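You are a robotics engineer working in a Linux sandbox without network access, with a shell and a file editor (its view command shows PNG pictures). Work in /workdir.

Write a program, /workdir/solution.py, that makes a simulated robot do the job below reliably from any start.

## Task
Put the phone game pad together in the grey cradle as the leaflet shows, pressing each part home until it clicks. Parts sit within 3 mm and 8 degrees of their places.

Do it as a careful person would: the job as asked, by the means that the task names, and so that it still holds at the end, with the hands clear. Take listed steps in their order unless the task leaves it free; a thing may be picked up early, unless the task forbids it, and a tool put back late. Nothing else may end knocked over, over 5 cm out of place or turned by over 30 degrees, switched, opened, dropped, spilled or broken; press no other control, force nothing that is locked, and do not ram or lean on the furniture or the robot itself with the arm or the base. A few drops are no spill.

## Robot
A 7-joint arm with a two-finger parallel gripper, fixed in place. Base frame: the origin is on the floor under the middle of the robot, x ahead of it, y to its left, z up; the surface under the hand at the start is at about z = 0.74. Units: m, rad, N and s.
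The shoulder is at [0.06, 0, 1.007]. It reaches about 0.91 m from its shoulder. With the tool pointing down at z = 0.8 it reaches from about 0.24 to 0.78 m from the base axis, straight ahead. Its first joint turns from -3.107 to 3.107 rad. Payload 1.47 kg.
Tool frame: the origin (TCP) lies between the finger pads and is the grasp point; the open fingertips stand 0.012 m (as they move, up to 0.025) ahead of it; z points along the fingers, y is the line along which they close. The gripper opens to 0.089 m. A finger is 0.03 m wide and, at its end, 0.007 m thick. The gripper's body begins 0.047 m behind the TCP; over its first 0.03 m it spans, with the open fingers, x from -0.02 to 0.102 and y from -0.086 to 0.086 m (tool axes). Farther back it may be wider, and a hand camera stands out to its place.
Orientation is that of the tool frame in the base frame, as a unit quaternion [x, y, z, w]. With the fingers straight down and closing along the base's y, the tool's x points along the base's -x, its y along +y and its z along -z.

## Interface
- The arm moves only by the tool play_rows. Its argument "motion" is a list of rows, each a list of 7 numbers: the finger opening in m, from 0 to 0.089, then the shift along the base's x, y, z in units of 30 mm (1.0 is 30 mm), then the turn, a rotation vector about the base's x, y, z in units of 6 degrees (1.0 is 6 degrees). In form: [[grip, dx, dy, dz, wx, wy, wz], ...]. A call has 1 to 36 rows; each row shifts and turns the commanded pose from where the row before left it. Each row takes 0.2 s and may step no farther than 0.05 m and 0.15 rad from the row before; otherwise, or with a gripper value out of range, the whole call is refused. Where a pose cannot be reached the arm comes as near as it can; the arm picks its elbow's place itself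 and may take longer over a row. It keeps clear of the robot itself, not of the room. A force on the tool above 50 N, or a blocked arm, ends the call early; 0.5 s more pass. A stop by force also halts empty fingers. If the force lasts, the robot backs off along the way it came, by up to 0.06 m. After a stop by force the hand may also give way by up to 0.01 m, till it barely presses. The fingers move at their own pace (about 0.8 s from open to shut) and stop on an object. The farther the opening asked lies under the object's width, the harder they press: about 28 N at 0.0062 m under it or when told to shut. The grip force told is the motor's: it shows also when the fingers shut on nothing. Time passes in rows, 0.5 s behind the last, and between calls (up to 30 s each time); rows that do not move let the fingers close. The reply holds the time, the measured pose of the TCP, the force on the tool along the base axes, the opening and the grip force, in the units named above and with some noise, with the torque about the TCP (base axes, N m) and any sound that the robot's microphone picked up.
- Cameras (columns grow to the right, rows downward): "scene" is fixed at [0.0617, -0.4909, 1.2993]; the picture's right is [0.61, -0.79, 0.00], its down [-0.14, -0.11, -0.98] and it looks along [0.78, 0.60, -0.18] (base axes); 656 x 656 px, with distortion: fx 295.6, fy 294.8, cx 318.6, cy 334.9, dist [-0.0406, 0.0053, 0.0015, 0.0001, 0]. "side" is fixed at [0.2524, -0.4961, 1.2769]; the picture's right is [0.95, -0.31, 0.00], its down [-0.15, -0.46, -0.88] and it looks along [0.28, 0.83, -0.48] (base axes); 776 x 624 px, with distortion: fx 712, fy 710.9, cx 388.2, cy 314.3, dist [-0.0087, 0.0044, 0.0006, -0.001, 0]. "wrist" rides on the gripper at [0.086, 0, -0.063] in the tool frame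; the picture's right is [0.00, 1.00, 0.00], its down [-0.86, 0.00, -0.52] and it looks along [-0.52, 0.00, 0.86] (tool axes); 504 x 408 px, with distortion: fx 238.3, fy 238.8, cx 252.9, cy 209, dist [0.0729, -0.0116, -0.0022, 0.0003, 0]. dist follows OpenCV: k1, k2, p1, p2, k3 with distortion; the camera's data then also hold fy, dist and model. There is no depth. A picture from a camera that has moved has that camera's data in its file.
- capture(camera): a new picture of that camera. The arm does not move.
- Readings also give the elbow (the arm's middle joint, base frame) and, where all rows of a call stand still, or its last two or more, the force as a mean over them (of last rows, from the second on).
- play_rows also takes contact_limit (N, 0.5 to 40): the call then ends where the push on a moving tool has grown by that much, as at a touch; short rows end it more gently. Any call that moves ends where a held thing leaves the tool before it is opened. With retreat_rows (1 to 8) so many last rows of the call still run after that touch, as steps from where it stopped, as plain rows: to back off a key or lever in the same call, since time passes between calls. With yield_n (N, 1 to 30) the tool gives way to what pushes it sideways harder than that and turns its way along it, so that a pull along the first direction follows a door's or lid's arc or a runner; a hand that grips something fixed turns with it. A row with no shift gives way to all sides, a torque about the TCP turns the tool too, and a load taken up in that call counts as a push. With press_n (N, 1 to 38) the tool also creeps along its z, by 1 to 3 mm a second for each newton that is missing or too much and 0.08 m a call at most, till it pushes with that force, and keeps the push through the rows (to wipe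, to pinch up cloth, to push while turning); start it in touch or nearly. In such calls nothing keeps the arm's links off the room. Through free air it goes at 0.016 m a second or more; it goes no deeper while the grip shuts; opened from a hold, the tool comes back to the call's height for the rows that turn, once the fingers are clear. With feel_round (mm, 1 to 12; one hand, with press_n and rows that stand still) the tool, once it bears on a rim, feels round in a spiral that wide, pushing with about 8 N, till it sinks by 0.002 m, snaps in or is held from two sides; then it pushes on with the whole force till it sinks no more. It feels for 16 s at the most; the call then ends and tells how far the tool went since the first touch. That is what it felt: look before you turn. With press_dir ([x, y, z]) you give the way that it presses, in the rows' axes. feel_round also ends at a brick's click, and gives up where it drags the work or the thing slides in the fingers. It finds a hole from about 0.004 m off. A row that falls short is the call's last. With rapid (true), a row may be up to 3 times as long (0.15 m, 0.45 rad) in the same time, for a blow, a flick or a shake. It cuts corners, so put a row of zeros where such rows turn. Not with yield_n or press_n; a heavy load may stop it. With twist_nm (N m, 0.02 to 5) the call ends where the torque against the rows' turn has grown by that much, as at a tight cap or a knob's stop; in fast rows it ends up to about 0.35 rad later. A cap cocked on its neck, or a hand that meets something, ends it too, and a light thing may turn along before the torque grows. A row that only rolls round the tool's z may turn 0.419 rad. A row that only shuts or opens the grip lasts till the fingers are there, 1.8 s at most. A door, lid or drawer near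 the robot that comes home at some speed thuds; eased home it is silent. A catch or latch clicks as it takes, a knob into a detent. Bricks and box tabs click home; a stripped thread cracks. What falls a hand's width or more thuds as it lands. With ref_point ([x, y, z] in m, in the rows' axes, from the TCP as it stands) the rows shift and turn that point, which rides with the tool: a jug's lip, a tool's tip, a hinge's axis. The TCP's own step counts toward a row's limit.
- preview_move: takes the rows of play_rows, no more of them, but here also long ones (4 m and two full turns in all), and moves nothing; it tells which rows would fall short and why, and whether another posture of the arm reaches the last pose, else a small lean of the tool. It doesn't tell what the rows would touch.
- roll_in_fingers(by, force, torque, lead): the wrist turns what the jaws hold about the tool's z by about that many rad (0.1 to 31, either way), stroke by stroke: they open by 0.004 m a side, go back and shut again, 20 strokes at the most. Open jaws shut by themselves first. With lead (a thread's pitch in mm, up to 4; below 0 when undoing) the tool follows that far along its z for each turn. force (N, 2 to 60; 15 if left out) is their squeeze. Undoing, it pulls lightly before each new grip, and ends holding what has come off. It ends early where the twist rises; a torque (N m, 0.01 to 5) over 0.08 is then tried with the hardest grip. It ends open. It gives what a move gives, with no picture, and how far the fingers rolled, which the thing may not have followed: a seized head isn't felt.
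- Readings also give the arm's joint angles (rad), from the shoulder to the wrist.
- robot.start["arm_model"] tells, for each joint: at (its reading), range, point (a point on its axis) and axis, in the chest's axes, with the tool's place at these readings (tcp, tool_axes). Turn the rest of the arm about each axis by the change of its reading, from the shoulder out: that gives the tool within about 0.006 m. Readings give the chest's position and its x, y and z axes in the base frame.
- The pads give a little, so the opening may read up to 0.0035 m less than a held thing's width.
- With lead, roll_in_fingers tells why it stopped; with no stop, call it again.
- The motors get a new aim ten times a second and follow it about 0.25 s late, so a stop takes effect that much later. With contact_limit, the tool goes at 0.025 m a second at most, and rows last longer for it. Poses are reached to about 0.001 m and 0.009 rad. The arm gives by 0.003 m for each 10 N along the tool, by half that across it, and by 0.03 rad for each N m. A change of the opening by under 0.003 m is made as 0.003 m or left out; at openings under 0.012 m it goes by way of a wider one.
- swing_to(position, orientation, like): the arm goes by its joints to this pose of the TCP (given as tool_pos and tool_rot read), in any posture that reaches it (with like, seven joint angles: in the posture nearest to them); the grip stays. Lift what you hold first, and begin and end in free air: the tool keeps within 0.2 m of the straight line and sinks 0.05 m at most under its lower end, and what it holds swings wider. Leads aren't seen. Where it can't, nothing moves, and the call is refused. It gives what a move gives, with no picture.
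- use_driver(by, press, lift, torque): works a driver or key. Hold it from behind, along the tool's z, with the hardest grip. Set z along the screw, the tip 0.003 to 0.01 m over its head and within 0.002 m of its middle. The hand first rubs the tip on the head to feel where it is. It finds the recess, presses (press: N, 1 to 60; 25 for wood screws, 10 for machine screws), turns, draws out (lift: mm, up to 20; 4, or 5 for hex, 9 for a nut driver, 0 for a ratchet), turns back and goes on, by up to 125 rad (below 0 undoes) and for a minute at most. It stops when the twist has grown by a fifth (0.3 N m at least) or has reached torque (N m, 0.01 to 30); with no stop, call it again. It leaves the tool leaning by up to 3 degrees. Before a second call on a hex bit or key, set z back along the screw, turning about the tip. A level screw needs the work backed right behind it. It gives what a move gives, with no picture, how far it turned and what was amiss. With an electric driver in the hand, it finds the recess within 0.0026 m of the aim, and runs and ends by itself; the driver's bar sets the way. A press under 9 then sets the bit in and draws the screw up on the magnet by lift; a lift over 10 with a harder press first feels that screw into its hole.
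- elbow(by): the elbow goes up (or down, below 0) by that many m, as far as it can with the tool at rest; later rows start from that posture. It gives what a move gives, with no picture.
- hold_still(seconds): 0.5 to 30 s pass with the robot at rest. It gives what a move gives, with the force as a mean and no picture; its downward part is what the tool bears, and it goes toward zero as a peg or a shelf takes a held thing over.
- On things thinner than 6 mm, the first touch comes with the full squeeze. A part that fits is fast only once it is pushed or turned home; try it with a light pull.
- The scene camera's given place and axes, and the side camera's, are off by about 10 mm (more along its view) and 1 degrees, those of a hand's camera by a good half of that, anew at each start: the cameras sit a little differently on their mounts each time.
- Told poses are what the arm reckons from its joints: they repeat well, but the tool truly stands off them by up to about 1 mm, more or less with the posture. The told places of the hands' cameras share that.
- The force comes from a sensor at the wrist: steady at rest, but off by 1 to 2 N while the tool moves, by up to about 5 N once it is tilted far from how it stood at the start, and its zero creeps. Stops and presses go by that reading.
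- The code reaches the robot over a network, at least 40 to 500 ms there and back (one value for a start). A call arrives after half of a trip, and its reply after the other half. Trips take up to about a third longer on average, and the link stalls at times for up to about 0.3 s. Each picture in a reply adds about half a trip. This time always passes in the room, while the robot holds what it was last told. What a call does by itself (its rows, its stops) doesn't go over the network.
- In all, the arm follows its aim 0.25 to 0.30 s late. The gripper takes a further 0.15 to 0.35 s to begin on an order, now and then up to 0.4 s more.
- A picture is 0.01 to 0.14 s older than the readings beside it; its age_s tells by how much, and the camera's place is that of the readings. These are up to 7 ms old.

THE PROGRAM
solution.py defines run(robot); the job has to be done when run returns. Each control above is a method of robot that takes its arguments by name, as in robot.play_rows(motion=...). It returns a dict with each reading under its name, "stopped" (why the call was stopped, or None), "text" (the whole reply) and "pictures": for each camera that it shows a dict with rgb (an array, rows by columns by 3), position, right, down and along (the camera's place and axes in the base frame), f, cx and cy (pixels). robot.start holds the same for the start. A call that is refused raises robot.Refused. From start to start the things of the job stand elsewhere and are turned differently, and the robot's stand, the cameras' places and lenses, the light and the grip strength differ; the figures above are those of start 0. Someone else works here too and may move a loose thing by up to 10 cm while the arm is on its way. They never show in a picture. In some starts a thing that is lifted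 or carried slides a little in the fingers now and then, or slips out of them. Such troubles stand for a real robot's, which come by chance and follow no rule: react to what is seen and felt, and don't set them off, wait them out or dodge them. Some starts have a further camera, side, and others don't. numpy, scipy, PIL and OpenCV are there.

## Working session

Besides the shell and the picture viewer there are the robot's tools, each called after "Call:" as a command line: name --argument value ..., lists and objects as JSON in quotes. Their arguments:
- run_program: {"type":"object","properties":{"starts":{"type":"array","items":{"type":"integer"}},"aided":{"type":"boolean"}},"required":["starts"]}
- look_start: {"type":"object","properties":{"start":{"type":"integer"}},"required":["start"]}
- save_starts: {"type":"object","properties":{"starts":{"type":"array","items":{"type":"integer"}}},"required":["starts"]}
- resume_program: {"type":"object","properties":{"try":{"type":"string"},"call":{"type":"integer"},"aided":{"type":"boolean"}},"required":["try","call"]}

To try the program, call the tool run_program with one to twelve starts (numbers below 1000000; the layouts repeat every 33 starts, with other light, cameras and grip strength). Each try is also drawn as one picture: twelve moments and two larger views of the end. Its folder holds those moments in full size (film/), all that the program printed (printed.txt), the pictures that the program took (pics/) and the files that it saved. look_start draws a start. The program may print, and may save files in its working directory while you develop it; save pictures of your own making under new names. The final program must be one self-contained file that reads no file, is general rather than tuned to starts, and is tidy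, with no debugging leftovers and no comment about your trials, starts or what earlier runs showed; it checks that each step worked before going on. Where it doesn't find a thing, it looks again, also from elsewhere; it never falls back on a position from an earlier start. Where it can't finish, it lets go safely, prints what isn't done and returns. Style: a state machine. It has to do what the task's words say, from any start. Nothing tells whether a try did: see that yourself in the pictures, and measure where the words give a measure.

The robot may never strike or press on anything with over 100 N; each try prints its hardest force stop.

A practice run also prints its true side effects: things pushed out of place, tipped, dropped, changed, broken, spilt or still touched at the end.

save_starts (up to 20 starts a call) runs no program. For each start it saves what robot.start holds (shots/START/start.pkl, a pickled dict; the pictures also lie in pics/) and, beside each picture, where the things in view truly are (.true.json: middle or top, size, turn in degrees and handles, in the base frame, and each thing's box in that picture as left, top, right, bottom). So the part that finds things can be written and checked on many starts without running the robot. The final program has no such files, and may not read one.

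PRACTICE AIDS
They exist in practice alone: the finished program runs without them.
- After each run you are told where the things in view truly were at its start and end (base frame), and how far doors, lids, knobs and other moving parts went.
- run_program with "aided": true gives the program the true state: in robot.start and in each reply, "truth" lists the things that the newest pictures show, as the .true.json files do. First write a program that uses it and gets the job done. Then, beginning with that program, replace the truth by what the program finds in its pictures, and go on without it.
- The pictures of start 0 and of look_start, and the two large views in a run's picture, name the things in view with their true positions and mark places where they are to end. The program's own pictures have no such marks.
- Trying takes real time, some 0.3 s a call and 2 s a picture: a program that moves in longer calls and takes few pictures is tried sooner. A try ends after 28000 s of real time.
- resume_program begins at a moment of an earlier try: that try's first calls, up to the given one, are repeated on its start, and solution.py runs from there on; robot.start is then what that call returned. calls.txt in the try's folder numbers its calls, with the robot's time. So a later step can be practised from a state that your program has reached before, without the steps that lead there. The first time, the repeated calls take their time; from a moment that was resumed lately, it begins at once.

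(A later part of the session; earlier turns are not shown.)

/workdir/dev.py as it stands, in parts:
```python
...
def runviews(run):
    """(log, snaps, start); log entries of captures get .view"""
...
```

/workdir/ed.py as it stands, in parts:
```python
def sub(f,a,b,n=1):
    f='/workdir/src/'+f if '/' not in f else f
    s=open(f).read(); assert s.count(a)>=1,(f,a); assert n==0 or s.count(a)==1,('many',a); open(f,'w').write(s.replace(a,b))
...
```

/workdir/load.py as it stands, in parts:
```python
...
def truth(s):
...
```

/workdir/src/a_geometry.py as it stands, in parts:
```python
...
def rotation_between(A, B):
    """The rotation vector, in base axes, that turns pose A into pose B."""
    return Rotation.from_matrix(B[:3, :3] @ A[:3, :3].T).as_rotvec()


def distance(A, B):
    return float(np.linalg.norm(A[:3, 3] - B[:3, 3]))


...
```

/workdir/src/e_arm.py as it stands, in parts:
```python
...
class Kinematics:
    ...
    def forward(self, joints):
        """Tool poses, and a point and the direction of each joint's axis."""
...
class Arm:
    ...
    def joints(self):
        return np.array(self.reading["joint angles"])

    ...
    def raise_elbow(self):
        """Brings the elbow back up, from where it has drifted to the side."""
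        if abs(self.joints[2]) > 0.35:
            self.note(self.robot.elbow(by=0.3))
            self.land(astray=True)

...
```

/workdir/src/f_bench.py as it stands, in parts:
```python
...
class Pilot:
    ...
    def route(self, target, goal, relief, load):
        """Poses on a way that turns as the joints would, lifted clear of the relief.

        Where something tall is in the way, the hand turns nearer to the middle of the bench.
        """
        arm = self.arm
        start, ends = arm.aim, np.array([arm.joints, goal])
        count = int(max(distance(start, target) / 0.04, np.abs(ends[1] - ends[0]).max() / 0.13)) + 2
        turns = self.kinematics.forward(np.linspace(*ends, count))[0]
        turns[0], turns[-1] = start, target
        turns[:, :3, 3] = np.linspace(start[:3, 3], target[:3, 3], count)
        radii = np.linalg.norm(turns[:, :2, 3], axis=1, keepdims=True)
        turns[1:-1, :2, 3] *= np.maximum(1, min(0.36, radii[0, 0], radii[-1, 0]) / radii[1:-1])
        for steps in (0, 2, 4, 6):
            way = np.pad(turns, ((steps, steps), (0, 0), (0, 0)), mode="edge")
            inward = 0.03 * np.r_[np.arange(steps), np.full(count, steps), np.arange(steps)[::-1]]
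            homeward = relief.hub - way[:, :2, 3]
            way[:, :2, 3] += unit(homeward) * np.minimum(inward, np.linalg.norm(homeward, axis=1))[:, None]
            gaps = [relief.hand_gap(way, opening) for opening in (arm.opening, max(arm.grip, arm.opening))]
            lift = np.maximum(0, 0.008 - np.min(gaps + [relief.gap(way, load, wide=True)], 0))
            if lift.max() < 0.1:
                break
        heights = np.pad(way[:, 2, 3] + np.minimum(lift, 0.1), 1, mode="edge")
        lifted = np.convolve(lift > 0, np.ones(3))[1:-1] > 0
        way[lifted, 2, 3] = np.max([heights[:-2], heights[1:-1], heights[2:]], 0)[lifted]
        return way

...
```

```bash
cd /workdir && cat src/h_job.py exp/log.py
```

```text
# ---------------------------------------------------------------- the job

# Views of the cradle for the calibration: yaw against the pad frame and slant in degrees, distance
CALIBRATION_VIEWS = [(180, 10, 0.16), (180, 62, 0.17), (240, 35, 0.17), (120, 62, 0.17),
                     (60, 62, 0.17), (0, 10, 0.16), (0, 62, 0.17), (-60, 35, 0.17)]
BENCH_AREA = (-0.44, 0.42), (-0.32, 0.27)
SEARCH_ORDER = [SHELL, COVER, BOARD, CELL, CLIP, KEY, STICK, CAP, MOTOR, RED_BUTTON, *BUTTONS.values()]
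PARENTS = {MOTOR: SHELL, CELL: SHELL, BOARD: SHELL, COVER: SHELL, STICK: BOARD, SHELL: CRADLE}
PLATE = 11.8 * MM  # the top of the cradle's plate
HOVER = 22 * MM
MOST_SETBACKS = 10


class State(Enum):
    CALIBRATE = auto()
    SURVEY = auto()
    LOCATE = auto()
    PICK = auto()
    CARRY = auto()
    SET_DOWN = auto()
    SEAT = auto()
    INSPECT = auto()
    PRESS = auto()
    ADVANCE = auto()
    RECOVER = auto()
    FINISH = auto()
    DONE = auto()


class Job:
    """The state machine. Each state is a method that does its work and gives the next state."""

    def __init__(self, robot):
        self.robot = robot
        self.arm = Arm(robot)
        self.pilot = Pilot(self.arm)
        self.pad = self.grey = None
        self.fixtures, self.seated, self.loose = [], [], []
        self.surveys = 0
        self.begin_step()

    def begin_step(self):
        self.part = None    # the part for this step, where it was last seen
        self.plan = None
        self.hold = None    # the tool's pose in the frame of the part, while it is held
        self.socket = None  # the pose in which the held part is to end, as last seen
        self.failed = []    # tool poses of grasps that came to nothing
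        self.doubts = []    # places where the part was sought in vain
        self.setbacks = self.misses = 0

    def run(self, state=State.CALIBRATE):
        while state is not State.DONE:
            try:
                state = getattr(self, state.name.lower())()
            except (Setback, self.robot.Refused) as setback:
                print(f"{state.name.lower()} ({self.kind.name}): {setback}")
                self.setbacks += 1
                state = State.RECOVER if self.setbacks <= MOST_SETBACKS + 2 else State.DONE
        left = [step.kind.name for step in STEPS[len(self.seated):]]
        print("Not done: " + ", ".join(left) if left else "The game pad is put together.")

    # ---- what is known

    @property
    def step(self):
        return STEPS[min(len(self.seated), len(STEPS) - 1)]

    @property
    def kind(self):
        return self.step.kind

    @property
    def others(self):
        return self.fixtures + self.seated + self.loose

    @property
    def assembly(self):
        """The pad frame as the shell has it, which has a little play in the cradle."""
        return self.seated[0].pose @ inverse(STEPS[0].seat) if self.seated else self.pad

    @property
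    def seat_pose(self):
        return self.assembly @ self.step.seat

    @property
    def latched(self):
        return self.arm.sounds[-1:] == ["snap"]

    def holding(self):
        return self.hold is not None and self.arm.opening > self.plan.grasp.width - 4.5 * MM

    def airspace(self):
        lying = [self.part] if self.part and self.hold is None else []
        return Relief(self.pad, self.others + lying, CLUTTER)

    def planner(self):
        return Planner(self.arm.kinematics, self.pad, self.others)

    def travel(self, target):
        load = np.zeros((0, 3)) if self.hold is None else apply(inverse(self.hold), self.kind.solid.hull)
        self.pilot.travel(target, self.airspace(), load)

    # ---- looking

    def see(self, point, reach, slant, **wishes):
        self.arm.grip = WIDEST
        self.travel(self.pilot.viewpoint(point, reach, slant * DEG, self.airspace(), **wishes))
        return self.arm.look()

    def place_cradle(self, pad, doubt=0.0):
        """Takes this for the pad frame; the leaflet stands somewhere behind it."""
        self.pad = pad
        self.fixtures = [Thing(CRADLE, pad)] + [Thing(LEAFLET, pad @ shift(x, -doubt) @ LEAFLET_STAND)
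                                                for x in (-0.09, 0.09)]

    def measure(self):
        """Takes two close views of where the part is expected and updates its pose."""
        kind, centre, covers = self.kind, middle(self.part), solids(self.others)
        reach = 0.13 + kind.solid.radius / 2
        views = [self.see(centre, reach, 20)]
        views.append(self.see(centre, reach, 45, unlike=[unit(centre - views[0].eye)]))
        if np.all(np.abs(apply(inverse(self.pad), centre)[:2]) < CRADLE.solid.high[:2]):
            T, support = examine(kind, self.part.pose, views, covers)
            found = support > 0.25
        else:
            evidences = [Evidence(view, self.grey, self.others) for view in views]
            T, support = refine(kind, np.r_[centre[:2], self.pad[2, 3]], evidences, covers)
            T, found = settle(kind, T, views, self.pad[2, 3], covers), support > 0.8
        self.part = Thing(kind, T) if found else None
        if not found:
            self.doubts.append(centre)
            raise Setback("it is not where it was expected")

    def sight_seat(self, view, covers):
        """The seat as this view has it, which cancels the arm's own error."""
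        sigma = [MM, MM, LOCKED, LOCKED, LOCKED, 0.005]
        drift = fit(CRADLE.solid, self.pad, [view], sigma, covers=covers + solids(self.seated)).pose @ inverse(self.pad)
        for parent in self.seated:
            if parent.kind is PARENTS.get(self.kind, COVER):
                rest = solids(thing for thing in self.seated if thing is not parent)
                found = fit(parent.kind.solid, drift @ parent.pose, [view], np.multiply(sigma, 0.4),
                            reaches=(2, 1.5), covers=covers + rest + solids(self.fixtures[:1]))
                drift = found.pose @ inverse(parent.pose)
        return drift @ self.seat_pose

    # ---- touching

    def touch(self, point):
        """Brings the shut fingertips down on a point till they bear on it."""
        target = self.planner().push(point)
        self.arm.grip = 0
        self.travel(shift(z=HOVER) @ target)
        if not self.arm.move(shift(z=-0.008) @ target, stride=0.002, contact_limit=2):
            self.rise()
            raise Setback("the fingertips met nothing")
        self.arm.press(4)

    def push_home(self, forces):
        """Presses harder and harder till the part clicks."""
        for force in forces:
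            if not self.latched:
                self.arm.press(force, yield_n=1.5)

    def rise(self, height=0.035):
        self.arm.go(shift(z=height) @ self.arm.aim)

    def let_go(self, width):
        self.hold = None
        self.arm.set_grip(width + 3 * MM)
        self.rise()

    # ---- the states

    def calibrate(self):
        """Finds the cradle from afar, then works out the hand camera's mount from views of it."""
        cameras = sorted(self.robot.start["pictures"])
        camera = cameras[self.setbacks % len(cameras)]
        self.place_cradle(spot_cradle(View(self.robot.capture(camera=camera)["pictures"][camera])).pose, 0.04)
        self.arm.mount = np.eye(4)
        views = [self.see(self.pad[:3, 3], 0.26, 15, facing=yaw_of(self.pad) + np.pi)]
        seen = [fit_cradle(views[0], self.pad, 0.07, 6 * DEG)]
        if seen[0].support < 0.3:
            raise Setback("the cradle was not found")
        self.place_cradle(shift(*seen[0].pose[:2, 3], BENCH_HEIGHT) @ turn(z=yaw_of(seen[0].pose)))
        self.touch(self.pad[:3, 3] + PLATE * UP)
        height = self.arm.tool[2, 3] - fingertip(0) - PLATE
        self.arm.ease()
        self.rise()
        for yaw, slant, reach in CALIBRATION_VIEWS:
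            views.append(self.see(self.pad[:3, 3] + 0.012 * UP, reach, slant, facing=yaw_of(self.pad) + yaw * DEG))
            seen.append(fit_cradle(views[-1], self.pad, 0.03, 3 * DEG))
        self.arm.mount, pad, error = calibrate(views, [found.pose for found in seen], height)
        if error > 0.5:
            raise Setback("the views of the cradle disagree")
        self.place_cradle(pad)
        for view in views:
            view.pose = view.pose @ self.arm.mount
        self.grey = cradle_grey(views, pad)
        return State.SURVEY

    def survey(self):
        """Looks over the whole bench, each time from other places, and finds all loose parts."""
        self.part, self.loose = None, []
        stagger = 0.03 * (0, 1, -1)[self.surveys % 3]
        self.surveys += 1
        xs = np.linspace(0.33, -0.33, 4) + stagger
        views = [self.see(apply(self.pad, (x, y - stagger / 2, 0)), 0.25, 15, aside=30 * DEG)
                 for y, row in ((0.17, xs), (0, xs[::-1]), (-0.18, xs)) for x in row]
        evidences = [Evidence(view, self.grey, self.fixtures[:1] + self.seated) for view in views]
        last = find_leaflet(evidences, self.pad)
        self.fixtures = [thing for thing in self.fixtures if thing.kind is not LEAFLET] + [last]
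        for kind in sorted([step.kind for step in STEPS[len(self.seated):]], key=SEARCH_ORDER.index):
            for evidence in evidences:
                evidence.explain(last.kind.solid, last.pose)
            doubts = self.doubts if kind is self.kind else ()
            last = Thing(kind, find(kind, evidences, self.pad, BENCH_AREA, doubts).pose)
            self.loose.append(last)
            if kind is CELL:
                self.fixtures[1:-1] = find_holder(last, evidences)
        return State.LOCATE

    def locate(self):
        """Measures the part for this step from close by and plans how to take it."""
        if self.part is None:
            self.part = self.loose.pop([thing.kind for thing in self.loose].index(self.kind))
        self.measure()
        planner = self.planner()
        self.plan = planner.direct(self.part, self.seat_pose, self.failed) \
            or planner.staged(self.part, self.seat_pose, self.failed)
        if self.plan is None:
            raise Setback("there is no way to take it")
        return State.PICK

    def pick(self):
        """Goes above the part, makes sure that it is still there, and takes it."""
        arm, grasp, solid = self.arm, self.plan.grasp, self.kind.solid
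        self.failed.append(grasp.tool)
        arm.grip = min(WIDEST, grasp.opening + 0.025)
        self.travel(shift(z=0.03) @ grasp.tool)
        view = arm.look()
        found = fit(solid, self.part.pose, [view], level_sigma(self.kind, self.part.pose, MM),
                    covers=solids(self.others))
        if found.support < 0.2 or distance(found.pose, self.part.pose) > 2.5 * MM:
            raise Setback("it has moved")
        target = found.pose @ inverse(self.part.pose) @ grasp.tool
        self.part = Thing(self.kind, found.pose)
        arm.set_grip(grasp.opening)
        arm.move(shift(z=0.012) @ target, contact_limit=8)
        if not arm.reading["stopped"]:
            arm.move(target, stride=0.004, contact_limit=4, rest=1)
        if distance(arm.tool, target) > 2.5 * MM:
            self.rise()
            raise Setback("the fingers met something")
        arm.set_grip(0)
        if not -4.5 * MM < arm.opening - grasp.width < 2 * MM:
            self.let_go(max(arm.opening, grasp.width))
            raise Setback("the fingers did not close on it")
        error = inverse(target) @ arm.tool
        self.hold = hold_of(grasp) @ shift(error[0, 3], 0, error[2, 3])
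        arm.look()
        return State.CARRY

    def carry(self):
        """Takes the part above its goal and looks how it now sits in the fingers."""
        arm, solid = self.arm, self.kind.solid
        self.travel(shift(z=HOVER) @ self.plan.goal @ self.hold)
        view = arm.look()
        if not self.holding():
            raise Setback("it slipped out of the fingers")
        expected = view.tool @ inverse(self.hold)
        found = fit(solid, expected, [view], level_sigma(self.kind, expected, MM))
        self.hold = inverse(found.pose) @ view.tool
        if not self.plan.home:
            return State.SET_DOWN
        way_round = pose(rotation=(inverse(self.seat_pose) @ self.plan.goal)[:3, :3])
        self.socket = self.sight_seat(view, [(solid, found.pose)]) @ way_round
        return State.SEAT

    def set_down(self):
        """Lowers the part until it touches the bench and lets it go there."""
        arm = self.arm
        arm.move(shift(z=-0.004) @ self.plan.goal @ self.hold, stride=0.003, contact_limit=2)
        self.part = Thing(self.kind, arm.tool @ inverse(self.hold))
        self.let_go(self.plan.grasp.width + SPARE - 3 * MM)
        return State.LOCATE

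    def seat(self):
        """Lowers the part into its seat and presses it until it clicks."""
        arm, kind = self.arm, self.kind
        target = self.socket @ self.hold
        arm.sounds.clear()
        arm.go(shift(z=HOVER - 2 * MM) @ target)
        arm.move(shift(z=-0.004) @ target, stride=0.002, contact_limit=2)

        def entered():
            return self.latched or arm.tool[2, 3] < target[2, 3] + kind.entry

        self.push_home([5])
        if not entered():
            arm.press(10, feel_round=2.5)
        if kind is not SHELL and not kind.drop and (entered() or self.misses):
            self.push_home([10, 16, 24])
        went_in = entered()
        arm.ease()
        if not self.holding():
            raise Setback("it slipped out of the fingers")
        if not went_in:
            self.misses += 1
            self.rise(HOVER)
            raise Setback("it did not go in")
        self.part = Thing(kind, arm.tool @ inverse(self.hold))
        self.let_go(self.plan.grasp.width)
        return State.ADVANCE if self.latched else State.INSPECT

    def inspect(self):
        """Looks at a part that was let go without a click."""
        self.measure()
        offset = inverse(self.seat_pose) @ self.part.pose
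        askew = wrap(yaw_of(offset), 2 * np.pi / self.kind.turns) if self.kind.turns else 0
        if np.linalg.norm(offset[:2, 3]) > 2 * MM or offset[2, 3] > (2 if self.kind is SHELL else 5) * MM \
                or tilt_of(offset) > 8 * DEG or abs(askew) > 5 * DEG:
            raise Setback("it does not lie in its seat")
        return State.ADVANCE if self.kind is SHELL else State.PRESS

    def press(self):
        """Presses a part that lies in its seat home with the shut fingertips."""
        top = apply(self.seat_pose, self.kind.solid.centre * (1, 1, 2))
        self.touch(top)
        self.push_home([10, 16, 24, 32])
        self.arm.ease()
        flush = self.arm.tool[2, 3] - fingertip(0) < top[2] + 0.7 * MM
        self.rise()
        if not (self.latched or flush):
            raise Setback("it did not click")
        return State.ADVANCE

    def advance(self):
        """Books the part as seated and turns to the next step."""
        home = self.seat_pose
        if self.kind is SHELL:
            home = shift(*self.part.pose[:2, 3], home[2, 3]) @ turn(z=yaw_of(self.part.pose))
        self.seated.append(Thing(self.kind, home))
        self.begin_step()
        return State.LOCATE if len(self.seated) < len(STEPS) else State.FINISH

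    def recover(self):
        """Chooses where to take up the work again after a setback."""
        if self.hold is not None and not self.holding():
            self.part = self.hold = None
        if self.setbacks > MOST_SETBACKS:
            return State.FINISH
        if self.grey is None:
            return State.CALIBRATE
        if self.hold is not None:
            return State.CARRY
        return State.LOCATE if self.part else State.SURVEY

    def finish(self):
        """Puts down whatever is still held and takes the hand clear."""
        arm = self.arm
        if self.holding():
            arm.move(shift(z=-0.15) @ arm.aim, stride=0.005, contact_limit=2)
            self.let_go(self.plan.grasp.width)
        arm.move(shift(z=0.08) @ arm.aim)
        return State.DONE


def run(robot):
    Job(robot).run()


# ---- dev tail: logs calls, pictures and fits
import pickle, time, traceback, zlib
_LOG=[]; _TR=[]
def _t(*a): _TR.append(f'[{_R.n} t{_R.last["t"]:.0f}] '+' '.join(str(x) for x in a))
class _Proxy:
    def __init__(s,r): s.r=r; s.start=r.start; s.Refused=r.Refused; s.n=0; s.last=r.start
    def __getattr__(s,name):
        f=getattr(s.r,name)
        def call(**k):
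            r=f(**k); s.n+=1; s.last=r if 't' in r else s.last
            e={kk:v for kk,v in r.items() if kk not in('pictures','text')}
            pic=r['pictures'].get(k.get('camera')) if name=='capture' else None
            _LOG.append(dict(n=s.n,name=name,args={kk:(v if kk!='motion' else len(v)) for kk,v in k.items()},reply=e,pic=pic,state=_J.state,step=len(_J.seated),mount=_J.arm.mount))
            if name=='swing_to': _t('  swing',np.round(k['like'],1),'held' if _J.hold is not None else '')
            if name=='capture' or not(r['stopped'] or r.get('heard') or set(k)-{'motion'} or len(k['motion'])==1):
                if r.get('heard'): _t('    heard in capture',r['heard'])
            elif _J.state in('seat','press','set_down') or r.get('stopped') or r.get('heard') or (_J.state=='pick' and name=='play_rows'):
                d=''
                if _J.state in('seat','press') and _J.plan is not None:
                    tool=pose(r['tool_pos'],Rotation.from_quat(r['tool_rot']).as_matrix())
                    ref=_J.socket@_J.hold if _J.state=='seat' and _J.hold is not None else _J.seat_pose
                    d=((tool[:3,3]-ref[:3,3])@_J.pad[:3,:3]*1000).round(1)
                _t('   ',{kk:v for kk,v in k.items() if kk not in('motion','press_dir','position','orientation','like')},d,'F',(np.array(r['contact_force'])@(_J.pad if _J.pad is not None else np.eye(4))[:3,:3]).round(1),'w',r['opening'],(r['stopped'] or '').replace('the force on the tool changed by as much as','lim')[:70],r.get('heard',''))
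            return r
        return call
def _P(T): 
    L=inverse(_J.pad)@T; return f'{(L[:3,3]*1000).round(1)} y{yaw_of(L)/DEG:.1f} t{tilt_of(L)/DEG:.1f}'
def _wrap_state(name):
    f=getattr(Job,name)
    def g(self):
        self.state=name; t0=time.process_time(); _t(name.upper(),len(self.seated),self.kind.name)
        _SN.append((_R.n,name,pickle.dumps(_snap(self))))
        try: return f(self)
        except Exception as e:
            _t('  !!',repr(e)[:150]); raise
        finally:
            if name=='calibrate' and self.grey is not None: _t('  pad',self.pad[:3,3].round(4),round(yaw_of(self.pad)/DEG,2),'mount',(self.arm.mount[:3,3]*1000).round(1))
            if name=='locate' and self.plan and self.part:
                g_=self.plan.grasp; H=hold_of(g_); T2=self.plan.goal@H
                _t('  at',_P(self.part.pose),'plan','home' if self.plan.home else 'BENCH '+_P(self.plan.goal),f'w{g_.width*1000:.0f}/{g_.opening*1000:.0f} l{g_.lean/DEG:.0f}>{np.arctan2(-T2[2,0],-T2[2,2])/DEG:.0f}',(apply(H,(0,0,fingertip(g_.width)))*1000).round(1),f'cpu{time.process_time()-t0:.0f}')
    setattr(Job,name,g)
_KINDS={k.name:k for k in [*SEARCH_ORDER,CRADLE,LEAFLET,HOLDER]}; _SN=[]
def _snap(J):
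    def enc(v):
        if isinstance(v,Thing): return ('T',v.kind.name,v.pose)
        if isinstance(v,Plan): return ('P',{n:np.array(v.grasp[n]) for n in GRASP.names},v.goal,v.home)
        if isinstance(v,View): return None
        if isinstance(v,list): return [enc(x) for x in v if not isinstance(x,View)]
        return v
    return {k:enc(v) for k,v in J.__dict__.items() if k not in('robot','arm','pilot')},{k:v for k,v in J.arm.__dict__.items() if k not in('robot','reading','kinematics')}
def _unsnap(J,data):
    def dec(v):
        if isinstance(v,tuple) and v and isinstance(v[0],str) and v[0]=='T': return Thing(_KINDS[v[1]],v[2])
        if isinstance(v,tuple) and v and isinstance(v[0],str) and v[0]=='P':
            g=np.zeros(1,GRASP)
            for n in v[1]: g[n]=v[1][n]
            return Plan(g.view(np.recarray)[0],*v[2:])
        if isinstance(v,list): return [dec(x) for x in v]
        return v
    a,b=pickle.loads(data); J.__dict__.update({k:dec(v) for k,v in a.items()}); J.arm.__dict__.update(b)
for _s in State:
    if _s is not State.DONE: _wrap_state(_s.name.lower())
_fit=fit; _refine=refine; _find=find; _depth=[0]
def fit(solid,guess,views,*a,**k):
    f=_fit(solid,guess,views,*a,**k)
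    if not _depth[0] and _J.state not in('calibrate',):
        c=solid.centre; name=[n for n,kk in _KINDS.items() if kk.solid is solid]
        _t('    fit',name,((apply(f.pose,c)-apply(guess,c))@_J.pad[:3,:3]*1000).round(2),(rotation_between(guess,f.pose)@_J.pad[:3,:3]/DEG).round(1),round(f.support,2))
    return f
def refine(*a,**k):
    _depth[0]+=1
    try: f=_refine(*a,**k)
    finally: _depth[0]-=1
    _t('    refine',_P(f.pose),round(f.support,2)); return f
_examine=examine
def examine(*a,**k):
    _depth[0]+=1
    try: f=_examine(*a,**k)
    finally: _depth[0]-=1
    _t('    examine',_P(f.pose),round(f.support,2)); return f
def find(kind,*a,**k):
    m=_find(kind,*a,**k); _t('    find',kind.name,round(m.share,2),_P(m.pose)); return m
np.set_printoptions(suppress=True,linewidth=200)
def run(robot):
    global _R,_J
    _R=_Proxy(robot); _J=Job(_R); _J.state=''
    try:
        if 'RESUME' in globals():
            import base64
            _unsnap(_J,zlib.decompress(base64.b64decode(RESUME))); _R.n=RESUME_N; _J.run(State[RESUME_STATE.upper()])
        else: _J.run()
    except Exception: print(traceback.format_exc()[-1200:])
    finally:
        print('calls',_R.n,'t',round(_R.last['t']),'cpu',round(time.process_time()))
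        open('trace.txt','w').write('\n'.join(_TR)+'\n')
        pickle.dump((_LOG,_SN,{k:v for k,v in robot.start.items() if k!='pictures'}),open('log.pkl','wb'))
```

```bash
cd /workdir && cat data.py dev.py mk.py ed.py t14.py t15.py t11.py tr.sh; ls runs sv
```

```text
"""dev: datasets of e4"""
exec(open('/workdir/dev.py').read())
import glob
STARTS=[9,21,2,16,24,26,31,7,1,3,22,12]
def dataset(s):
    f=sorted(glob.glob(f'/workdir/runs/01[12]_start{s}/log.pkl'))[-1]
    log,info,start=pickle.load(open(f,'rb')); return log,info,start
def mkview(e,mount=np.eye(4)):
    tag,pic,tool,op,tr=e[:5]; v=View(pic); v.tool=tool; v.pose=tool@CAMERA_IN_TOOL@mount; v.covers=[(fingers(op),tool)]; v.tag=tag; v.truth=tr; return v
CAL=pickle.load(open('/workdir/calib.pkl','rb'))
TRUTHKIND={'pad shell':SHELL,'rumble motor':MOTOR,'pouch cell':CELL,'pad circuit board':BOARD,'stick module':STICK,'pad cover':COVER,'steering key':KEY,'thumb cap':CAP,'red button':RED_BUTTON,**{k+' button':v for k,v in BUTTONS.items()}}
def views_of(s):
    log,info,st=dataset(s); mount,pad,_=CAL[s]; return [mkview(e,mount) for e in log],pad,st
def survey_set(name):
    d=pickle.load(open(f'/workdir/sv/{name}.pkl','rb')); V=[]
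    for e in d['views']:
        v=View.__new__(View); v.__dict__.update(e); v.rgb=v.rgb.astype(np.float32); v.covers=[(fingers(WIDEST),v.tool)]; V.append(v)
    d['views']=V; d['seated']=[Thing(KINDS[n],T) for n,T in d['seated']]; return d
def survey_names(): return sorted(f.split('/')[-1][:-4] for f in glob.glob('/workdir/sv/*.pkl'))
def halves(names):
    import sys,subprocess,os
    if len(sys.argv)>1: return [n for n in names if any(n==a or (a.endswith('*') and n.startswith(a[:-1])) for a in sys.argv[1:])]
    ps=[subprocess.Popen([sys.executable,sys.argv[0],*names[k::2]],stdout=subprocess.PIPE,stderr=subprocess.STDOUT,text=True,env={**os.environ,'OMP_NUM_THREADS':'1'}) for k in (0,1)]
    for p in ps: print(p.communicate()[0],end='')
    return []
"""dev: load the sections as one namespace"""
import glob as _g
for _f in sorted(_g.glob('/workdir/src/*.py')): exec(compile(open(_f).read(),_f,'exec'))
np.set_printoptions(precision=4,suppress=True,linewidth=170)
def overlay(view,items,size=(420,320),pad=8,gamma=0.55,covers=()):
    """crop round the first item, edges drawn as dots; picture turned upright"""
    uvs=[]
    for solid,T in items:
        e=solid.edges(apply(inverse(T),view.eye),0.8/238); P=apply(T,e.points); uvs.append(view.project(P[~view.hides(P,covers)]))
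    box=view.project(apply(items[0][1],items[0][0].hull)); lo=box.min(0)-pad; hi=box.max(0)+pad; s=min(size[0]/(hi-lo)[0],size[1]/(hi-lo)[1]); c=(lo+hi)/2
    A=np.array([[-s,0,size[0]/2+c[0]*s],[0,-s,size[1]/2+c[1]*s]]); im=cv2.warpAffine((255*(np.clip(view.rgb[:,:,::-1],0,255)/255.)**gamma).astype(np.uint8),A,size,flags=cv2.INTER_CUBIC)
    for uv,col in zip(uvs,[(255,0,255),(0,255,0),(255,255,0),(0,0,255)]*9):
        for q in uv@A[:,:2].T+A[:,2]: cv2.circle(im,(int(q[0]*8),int(q[1]*8)),8,col,-1,cv2.LINE_AA,3)
    return im
def sheet(ims,n,name='/workdir/v/a.png',labels=None):
    ims=[i.copy() for i in ims]
    for i,l in zip(ims,labels or []): cv2.putText(i,str(l),(3,14),0,0.5,(0,0,0),3); cv2.putText(i,str(l),(3,14),0,0.5,(255,255,255),1)
    ims=ims+[np.zeros_like(ims[0])]*(-len(ims)%n)
    cv2.imwrite(name,np.vstack([np.hstack(ims[i:i+n]) for i in range(0,len(ims),n)]))
import pickle
def runlog(run):
    import glob; return pickle.load(open(glob.glob(f'/workdir/runs/{run:03d}_*/log.pkl')[0],'rb'))
def crop(rgb,box=(100,130,404,408),s=1.5,gamma=0.5):
    x0,y0,x1,y1=box; return cv2.resize((255*(np.asarray(rgb)[y0:y1,x0:x1,::-1][::-1,::-1]/255.)**gamma).astype(np.uint8),None,fx=s,fy=s,interpolation=cv2.INTER_CUBIC)
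def runviews(run):
    """(log, snaps, start); log entries of captures get .view"""
    import glob; d=sorted(glob.glob(f'/workdir/runs/{run}*'))[0]
    log,sn,st=pickle.load(open(d+'/log.pkl','rb')); last=st
    for e in log:
        if 'tool_pos' in e['reply']: last=e['reply']
        if e['pic'] is not None and e['args']['camera']=='wrist':
            v=View(e['pic']); v.tool=pose(last['tool_pos'],v.pose[:3,:3]@CAMERA_IN_TOOL[:3,:3].T); v.pose=v.tool@CAMERA_IN_TOOL@e['mount']; v.covers=[(fingers(last['opening']),v.tool)]
            v.truth=e['reply'].get('truth'); v.n=e['n']; v.state=e['state']; v.step=e['step']; e['view']=v
    return log,sn,st
KINDS={k.name:k for k in [*SEARCH_ORDER,CRADLE,LEAFLET,HOLDER]}
def snapat(sn,n):
    import types
    def dec(v):
        if isinstance(v,tuple) and v and isinstance(v[0],str) and v[0]=='T': return Thing(KINDS[v[1]],v[2])
        if isinstance(v,tuple) and v and isinstance(v[0],str) and v[0]=='P':
            g=np.zeros(1,GRASP)
            for k in v[1]: g[k]=v[1][k]
            return Plan(g.view(np.recarray)[0],*v[2:])
        if isinstance(v,list): return [dec(x) for x in v]
        return v
    a,b=pickle.loads([x for x in sn if x[0]<=n][-1][2]); J=Job.__new__(Job); J.__dict__.update({k:dec(v) for k,v in a.items()}); J.arm=types.SimpleNamespace(**b); return J
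def full(v,gamma=0.6,s=1): return cv2.resize((255*(v.rgb[::-1,::-1,::-1]/255.)**gamma).astype(np.uint8),None,fx=s,fy=s,interpolation=cv2.INTER_CUBIC)
"""dev: python mk.py [final] [resume RUN CALL] [exp/file.py ...] [NAME=value ...] -> solution.py"""
import sys,glob,pickle,zlib,base64
a=sys.argv[1:]
s=''.join(open(f).read() for f in sorted(glob.glob('/workdir/src/*.py')))
if 'final' not in a:
    s+=open('/workdir/exp/log.py').read()
    if 'resume' in a:
        run,call=a[a.index('resume')+1:][:2]
        d=glob.glob(f'/workdir/runs/{run}*')[0]; log,sn,st=pickle.load(open(d+'/log.pkl','rb'))
        n,name,data=[x for x in sn if x[0]==int(call)][-1]
        s+=f'\nRESUME={base64.b64encode(zlib.compress(data))!r}\nRESUME_N={n}\nRESUME_STATE={name!r}\n'; print(d,n,name)
    s+='\n'+''.join(x+'\n' for x in a if '=' in x)+''.join(open(x).read() for x in a if x.endswith('.py'))
compile(s,'solution.py','exec'); open('/workdir/solution.py','w').write(s)
def sub(f,a,b,n=1):
    f='/workdir/src/'+f if '/' not in f else f
    s=open(f).read(); assert s.count(a)>=1,(f,a); assert n==0 or s.count(a)==1,('many',a); open(f,'w').write(s.replace(a,b))
def between(f,a,b,new):
    f='/workdir/src/'+f if '/' not in f else f
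    s=open(f).read(); i=s.index(a); j=s.index(b,i) if b else len(s); open(f,'w').write(s[:i]+new+s[j:])
exec(open('data.py').read())
import time
_spots=spots; _search=search
def spots(*a,**k):
    global PL; r=_spots(*a,**k); PL=r[0]; return r
def search(*a,**k):
    m=_search(*a,**k); MS.append(m); return m
for name in halves(survey_names()):
    d=survey_set(name); pad=d['pad']; t0=time.time()
    E=[Evidence(v,d['grey'],[Thing(CRADLE,pad)]+d['seated']) for v in d['views']]
    last=find_leaflet(E,pad); row=[]; things=[last]
    for k in sorted([s.kind for s in STEPS[len(d['seated']):]],key=SEARCH_ORDER.index):
        for e in E: e.explain(last.kind.solid,last.pose)
        MS=[]; m=find(k,E,pad,BENCH_AREA); last=Thing(k,m.pose); things.append(last)
        c=[t for t in d['truth'] if TRUTHKIND.get(t['name']) is k]; x=''
        if c:
            off=lambda p:min(np.linalg.norm(p[:2]-t['centre'][:2]) for t in c)
            t=min(c,key=lambda t:np.linalg.norm(middle(last)-t['centre'])); D=off(middle(last))*1000
            rank=min([i for i,p in enumerate(PL) if np.linalg.norm(p[:2]-t['centre'][:2])<k.solid.radius]+[99])
            false=max([q.share for q in MS if off(apply(q.pose,k.solid.centre))>k.solid.radius]+[-1])
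            x=(f'/{false:.2f}' if false>m.share-0.25 else '')+(f' r{rank}' if rank>1 else '')+('' if D<4 else f' D{D:.0f}')+('' if abs(tilt_of(m.pose)/DEG-t['tilt'])<25 else f" T{tilt_of(m.pose)/DEG:.0f}/{t['tilt']:.0f}")
        if x or m.share<0.35: row.append(f'{k.name.split()[-1][:4] if "butt" not in k.name else k.name[:3]} {m.share:.2f}{x}')
    print(name,round(time.time()-t0),'|'.join(row),flush=True)
"""in-hand motion by truth"""
exec(open('data.py').read())
import sys
for d in sorted(sum([glob.glob(f'runs/{a}*/log.pkl') for a in sys.argv[1:]],[])):
    name=d.split('/')[1]; log,sn,st=runviews(name); out=[]; prev=None
    for e in log:
        if 'view' not in e or e['state'] not in('pick','carry','seat') or not e['view'].truth: continue
        v=e['view']; k=STEPS[min(e['step'],16)].kind
        c=[t for t in v.truth if TRUTHKIND.get(t['name']) is k]
        if not c: continue
        t=min(c,key=lambda t:np.linalg.norm(t['centre']-v.tool[:3,3])); p=apply(inverse(v.tool),t['centre'])*1000
        if e['state']=='pick': prev=p,t['tilt']
        elif prev is not None:
            dp=p-prev[0]
            if np.linalg.norm(dp)>0.9 or t['tilt']>2: out.append(f"{e['n']}:{k.name[:5]} {dp.round(1)} t{prev[1]:.0f}>{t['tilt']:.0f}")
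    print(name,' | '.join(out).replace('  ',' '))
exec(open('data.py').read())
from load import start,truth
import time,sys
PADS=pickle.load(open('pads.pkl','rb'))
def desc(p):
    if p is None: return '-----'
    g=p.grasp; H=hold_of(g); T2=p.goal@H; tip=apply(H,(0,0,fingertip(g.width)))*1000
    return f"{'' if p.home else 'B '}w{g.width*1000:.0f}{'' if g.opening-g.width<0.0081 else '/%.0f'%(g.opening*1000)} l{g.lean/DEG:.0f}>{np.arctan2(-T2[2,0],-T2[2,2])/DEG:.0f} {str(tip.round().astype(int)).replace('  ',' ')}"
def things_of(s,pad):
    out=[]
    for t in truth(s):
        k=TRUTHKIND.get(t['name'])
        if k is None: continue
        rest=UPRIGHT if t['tilt']<45 else ON_FRONT
        if any(o.kind is k and np.linalg.norm(middle(o)[:2]-t['centre'][:2])<0.004 for o in out): continue
        out.append(Thing(k,k.resting(rest,(*t['centre'][:2],t['foot_top_z'][0]-0.74+pad[2,3]),t['yaw']*DEG)))
    return out
only=[a for a in sys.argv[1:] if not a.isdigit()]
for s in [int(a) for a in sys.argv[1:] if a.isdigit()]:
    pad=PADS[s]; pad=shift(*pad[:2,3],0.74)@turn(z=yaw_of(pad)); K=Kinematics(start(s))
    things=things_of(s,pad)+[Thing(CRADLE,pad),Thing(LEAFLET,pad@shift(y=0.232)@turn(x=61*DEG))]
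    row=[]
    for stp in STEPS:
        th=[t for t in things if t.kind is stp.kind]
        if th and (distance(th[0].pose,pad)>0.08):
            th=th[0]; things=[t for t in things if t is not th]; t0=time.time()
            if not only or stp.kind.name[:5] in only:
                P=Planner(K,pad,things); p=P.direct(th,pad@stp.seat) or P.staged(th,pad@stp.seat)
                row.append(f'{stp.kind.name[:5]} {desc(p)} {time.time()-t0:.0f}s')
        things.append(Thing(stp.kind,pad@stp.seat))
    print(s,' | '.join(row),flush=True)
#!/bin/bash
# compact trace: tr.sh RUN [from] [to]
cat /workdir/runs/$1*/trace.txt | awk -v a=${2:-0} -v b=${3:-99999} '{n=substr($1,2)+0; if(n>=a&&n<=b)print}' | grep -v "clip holder\|{}  F\|'contact_limit': 8}  F [^]]*] w [0-9.]* *$\|'contact_limit': 4}  F [^]]*] w [0-9.]* *$\|{} \[.*w [0-9.]* *$" | sed "s/stopped in row \([0-9]*\): lim was asked.*the r[ow]*/LIM/; s/ t[0-9]*\]/]/; s/{'press_n': /p/; s/, 'yield_n': [0-9.]*}//; s/{'contact_limit': \([0-9]\)}/c\1/; s/, 'feel_round': /feel/; s/\['\([a-z ]*\)'\]/\1/; s/  */ /g; s/\[ /[/g" | awk '/^\[[0-9]*\] [A-Z]/{printf "\n%s",$0;next}{sub(/^\[[0-9]*\]/,"");printf " |%s",$0}' | sed 's/ w [0-9.]* */ /g' | cut -c1-${W:-420}; echo
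runs:
002_start1
004_start19
005_start19
006_start19
007_start19
008_start19
009_start19
010_start19
011_start21
011_start9
012_start1
012_start12
012_start16
012_start2
012_start22
012_start24
012_start26
012_start3
012_start31
012_start7
013_start16
013_start29
013_start3
014_start3
015_start29
015_start3
016_start3
017_start29
017_start3
018_start33
018_start34
018_start35
018_start40
018_start41
018_start43
018_start52
018_start56
019_start34
019_start52

sv:
014_start3_26.pkl
015_start29_24.pkl
015_start3_26.pkl
017_start29_29.pkl
017_start3_103.pkl
017_start3_28.pkl
018_start33_30.pkl
018_start34_25.pkl
018_start34_312.pkl
018_start35_29.pkl
018_start40_28.pkl
018_start41_27.pkl
018_start41_387.pkl
018_start41_417.pkl
018_start41_445.pkl
018_start43_30.pkl
018_start52_255.pkl
018_start52_30.pkl
018_start52_411.pkl
018_start56_30.pkl
e1.pkl
e12.pkl
e16.pkl
e2.pkl
e21.pkl
e22.pkl
e24.pkl
e26.pkl
e3.pkl
e31.pkl
e7.pkl
e9.pkl
```

```bash
cd /workdir && python - <<'E'
from ed import *
sub('e_arm.py',"if abs(self.joints[2]) > 0.35:","if abs(self.joints[2]) > 0.6:")
sub('f_bench.py',"""        count = int(max(distance(start, target) / 0.04, np.abs(ends[1] - ends[0]).max() / 0.13)) + 2
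""","""        probe = self.kinematics.forward(np.linspace(*ends, 30))[0]
        pace = max(np.linalg.norm(rotation_between(*pair)) for pair in zip(probe, probe[1:])) * 29
        count = int(max(distance(start, target) / 0.04, pace / 0.13)) + 2
""")
E
python - <<'E'
import os; os.environ['OMP_NUM_THREADS']='1'
exec(open('/workdir/data.py').read())
log,sn,st=runviews('018_start33')
print([ (n,name) for n,name,_ in sn][:30])
E
./tr.sh 018_start33 0 130
```

```text
[(0, 'calibrate'), (30, 'survey'), (56, 'locate'), (61, 'pick'), (71, 'carry'), (73, 'seat'), (79, 'inspect'), (83, 'advance'), (83, 'locate'), (87, 'pick'), (94, 'carry'), (96, 'seat'), (104, 'advance'), (104, 'locate'), (110, 'pick'), (117, 'carry'), (120, 'seat'), (128, 'advance'), (128, 'locate'), (132, 'pick'), (138, 'recover'), (138, 'locate'), (142, 'pick'), (148, 'recover'), (148, 'locate'), (152, 'pick'), (159, 'carry'), (162, 'seat'), (168, 'inspect'), (172, 'recover')]

[0] CALIBRATE 0 shell | swing [1.2 -0.4 -0.6 1.9 -0.4 1.5 -0.9]  | swing [0.9 0. -0.3 1.7 -0.2 1.3 0.7]  | swing [0.6 0.4 -0. 1.5 -0. 1.2 2.2]  | c2 F [0.1 -0.5 0.7] LIM  | swing [0.7 0.4 -0. 1.9 -0.3 0.8 -1.7]  | pad [0.5505 0.3197 0.7401] -90.03 mount [-1.5 -0.8 -0.7]
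[30] SURVEY 0 shell | swing [0.5 -0.2 0. 2.5 0.3 1. -1.8]  | find shell 0.71 [34.4 128.4 3.9] y-3.3 t0.0 | find cover 0.66 [273.4 144.1 3.8] y-23.3 t0.0 | find board 0.68 [-204.5 161.1 12. ] y0.0 t0.0 | find cell 0.6 [268.8 39.3 11.9] y-176.6 t0.0 | find phone clip 0.52 [188.1 -20.9 14.4] y-70.0 t90.0 | find steering key 0.81 [-278.7 -103.4 0.1] y156.7 t0.0 | find stick module 0.58 [175.5 -200.6 0.1] y143.4 t0.0 | fi
[56] LOCATE 0 shell | refine [34.7 128.1 4.6] y177.0 t0.0 1.42 | fit shell [-0.01 0.15 0. ] [0. 0. 0.1] 0.49 | at [34.7 128.2 3.9] y177.1 t0.0 plan home w58/66 l0>-0 [0.5 -0. 2.4] cpu8
[61] PICK 0 shell | swing [0.7 0.8 -0.3 1.3 0.4 1. 0.6]  | swing [0.4 0.9 -0. 1.1 -0. 1.2 -1.1]  | fit shell [0.15 -0.32 0. ] [-0. -0. -0.1] 0.47
[71] CARRY 0 shell | fit shell [-0.17 0.06 0. ] [0. 0. 0.1] 0.35 | fit cradle [-0.02 -0.12 0. ] [0. 0. 0.] 0.81
[73] SEAT 0 shell | c2 [-0.6 0.6 0.1] F [0.1 -0.3 0.5] LIM  | p5 [-0.7 0.7 -0.2] F [-0.5 -0.2 3.3] | p1 [0.1 -0. 0.1] F [-0.7 -0.3 0.4] 
[79] INSPECT 0 shell | examine [0.6 -0. 12.6] y0.0 t0.1 0.58
[83] ADVANCE 0 shell
[83] LOCATE 1 motor | refine [108.6 -125.3 0.5] y80.9 t0.0 1.54 | fit motor [0.07 -0.06 0. ] [-0. -0. -0.] 0.79 | at [108.7 -125.3 0. ] y80.8 t0.0 plan home w24/32 l25>25 [-11.1 -0. 10.6] cpu3
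[87] PICK 1 motor | fit motor [0.28 -0.03 -0. ] [0. 0. 0.3] 1.0
[94] CARRY 1 motor | fit motor [-0.82 -0.02 0. ] [0. 0. 0.5] 0.78 | fit cradle [-0.04 0.17 -0. ] [-0. -0. -0.] 0.88 | fit shell [-0.29 -0.17 0. ] [0. 0. 0.2] 0.34
[96] SEAT 1 motor | c2 [-0.6 0.3 1.2] F [-0.2 -1.1 0.4] LIM  | p5 [-0.6 0.5 0.9] F [0.1 -2.1 6.4] | p10 [-0.7 0.3 0.8] F [0.6 -2.6 10. ] | p16 [-0.8 0.3 -0.9] F [1.4 -4.3 16.5] snap | p1 [-0.7 -0.4 -0.8] F [0. -1.4 2.3] 
[104] ADVANCE 1 motor
[104] LOCATE 2 motor | swing [0.1 0.1 0. 2.4 0.1 0.9 0.3]  | refine [279.9 -124.2 0.5] y-115.4 t0.0 1.63 | fit motor [-0.1 -0.16 0. ] [-0. -0. -0.2] 0.95 | at [279.8 -124.3 -0. ] y-115.6 t0.0 plan home w24/32 l-25>-25 [11.1 -0. 10.6] cpu4
[110] PICK 2 motor | fit motor [0.2 0.38 -0. ] [0. 0. 0.1] 0.95
[117] CARRY 2 motor | fit motor [-0.05 0.11 -0. ] [-0. -0. -0.2] 0.64 | fit cradle [-0.25 0.26 -0. ] [-0. -0. -0.] 0.5 | fit shell [-0.18 -0.31 0. ] [0. 0. 0.2] 0.25
[120] SEAT 2 motor | c2 [0. -0.8 1.3] F [-0.3 0.7 1.1] LIM  | p5 [0.2 -0.5 1.2] F [-0.3 0.5 3.5] | p10 [-0.5 0.3 1.1] F [0.4 -0.6 8.7] | p16 [-0.5 0.2 -0.4] F [0.3 -0.4 16.5] snap | p1 [0. -0.8 -0.2] F [-0.5 1.2 0.8] 
[128] ADVANCE 2 motor
[128] LOCATE 3 cell
```

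```bash
cd /workdir && cat t8.py svmake.py; python - <<'E'
import os; os.environ['OMP_NUM_THREADS']='1'
exec(open('/workdir/data.py').read())
log,sn,st=runviews('018_start33')
v=[e['view'] for e in log if 'view' in e and e['state']=='locate'][0]
print(v.truth[:3])
E
```

```text
exec(open('data.py').read())
import time,sys
KINDS={k.name:k for k in [*TRUTHKIND.values(),CLIP,HOLDER,LEAFLET]}
for s in [int(a) for a in sys.argv[1:]] or STARTS:
    V,pad,st=views_of(s); t0=time.time(); grey=cradle_grey(V[:9],pad)
    things=[Thing(KINDS[n],T) for n,T in pickle.load(open(f'/tmp/things{s}.pkl','rb'))]+[Thing(CRADLE,pad)]
    row=[]; out=[]
    for i,v in enumerate(V):
        if not v.tag.startswith('close '): continue
        name=v.tag[6:]; k=TRUTHKIND.get(name)
        if k is None: continue
        c=[t for t in v.truth if t['name']==name]
        if not c: continue
        t=min(c,key=lambda t:np.linalg.norm(v.eye-t['centre'])); P=np.array(t['centre'])
        if np.linalg.norm(v.eye-P)>0.24: continue
        vs=[v]+([V[i+1]] if i+1<len(V) and V[i+1].tag.startswith('close2') else [])
        if len(vs)==1:
            o=[w for w in V[9:] if w is not v and w.shows(w.project(P),30) and w.project(P)[1]<240 and unit(P-w.eye)@unit(P-v.eye)<0.9]
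            vs+=sorted(o,key=lambda w:np.linalg.norm(w.eye-P))[:1]
        near=[th for th in things if 0.012<np.linalg.norm(middle(th)-P)<th.kind.solid.radius+k.solid.radius+0.04 and not(th.kind is k and k.solid.radius>0.025)]
        E=[Evidence(w,grey,near) for w in vs]
        f=refine(k,np.r_[P[:2]+np.random.randn(2)*0.002,pad[2,3]],E,solids(near))
        d=(apply(f.pose,k.solid.centre)-P)*1000; txt=f"{k.name.split()[-1][:4] if 'butt' not in k.name else k.name[:3]} {f.support:.2f}"
        if np.hypot(*d[:2])>1.8 or abs(d[2]-(pad[2,3]-0.74)*1000)>1.6: txt+=' D'+str(d.round().astype(int))
        if abs(tilt_of(f.pose)/DEG-t['tilt'])>2 or t['tilt']>2: txt+=f" T{tilt_of(f.pose)/DEG:.0f}/{t['tilt']:.0f}"
        if k.turns and t['tilt']<20 and abs(wrap(yaw_of(f.pose)-t['yaw']*DEG,2*np.pi/k.turns))>3*DEG: txt+=f" Y{wrap(yaw_of(f.pose)-t['yaw']*DEG,2*np.pi/k.turns)/DEG:.0f}"
        row.append(txt); out.append((k.name,f.pose,[V.index(w) for w in vs],t,txt))
    print(s,round(time.time()-t0),'|'.join(row),flush=True); pickle.dump(out,open(f'/tmp/ref{s}.pkl','wb'))
"""dev: collects survey datasets into sv/NAME.pkl = dict(views,pad,grey,seated,kinds,truth)"""
exec(open('data.py').read())
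import os,sys
def enc(v): return dict(rgb=v.rgb.astype(np.uint8),focus=v.focus,middle=v.middle,dist=v.dist,pose=v.pose,tool=v.tool)
def tr_of(S): return list({(t['name'],tuple(np.round(t['centre'],2))):t for v in S for t in v.truth or []}.values())
for s in STARTS:
    if os.path.exists(f'sv/e{s}.pkl'): continue
    V,pad,st=views_of(s); S=[v for v in V if v.tag=='survey']
    pickle.dump(dict(views=[enc(v) for v in S],pad=pad,grey=cradle_grey(V[:9],pad),seated=[],truth=tr_of(S)),open(f'sv/e{s}.pkl','wb'))
for d in sorted(glob.glob('runs/*/log.pkl')):
    name=d.split('/')[1]
    if int(name[:3])<14 or glob.glob(f'sv/{name}_*'): continue
    log,sn,st=runviews(name)
    for i,x in enumerate(sn):
        if x[1]=='survey':
            end=sn[i+1][0] if i+1<len(sn) else 1e9
            S=[e['view'] for e in log if 'view' in e and x[0]<e['n']<=end]; J=snapat(sn[:i+1],x[0])
            if len(S)>=12 and S[0].truth is not None:
                pickle.dump(dict(views=[enc(v) for v in S],pad=J.pad,grey=J.grey,seated=[(t.kind.name,t.pose) for t in J.seated],truth=tr_of(S)),open(f'sv/{name}_{x[0]}.pkl','wb'))
print(sorted(os.listdir('sv')))
[{'name': 'pad shell', 'centre': [0.678, 0.286, 0.754], 'size': [0.154, 0.058, 0.02], 'yaw': 87.0, 'tilt': 0, 'foot_top_z': [0.744, 0.764]}, {'name': 'pouch cell', 'centre': [0.59, 0.052, 0.756], 'size': [0.05, 0.032, 0.008], 'yaw': -86.0, 'tilt': 0, 'foot_top_z': [0.752, 0.759]}, {'name': 'rumble motor', 'centre': [0.425, 0.212, 0.745], 'size': [0.014, 0.024, 0.011], 'yaw': -9.0, 'tilt': 0, 'foot_top_z': [0.74, 0.751]}]
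```

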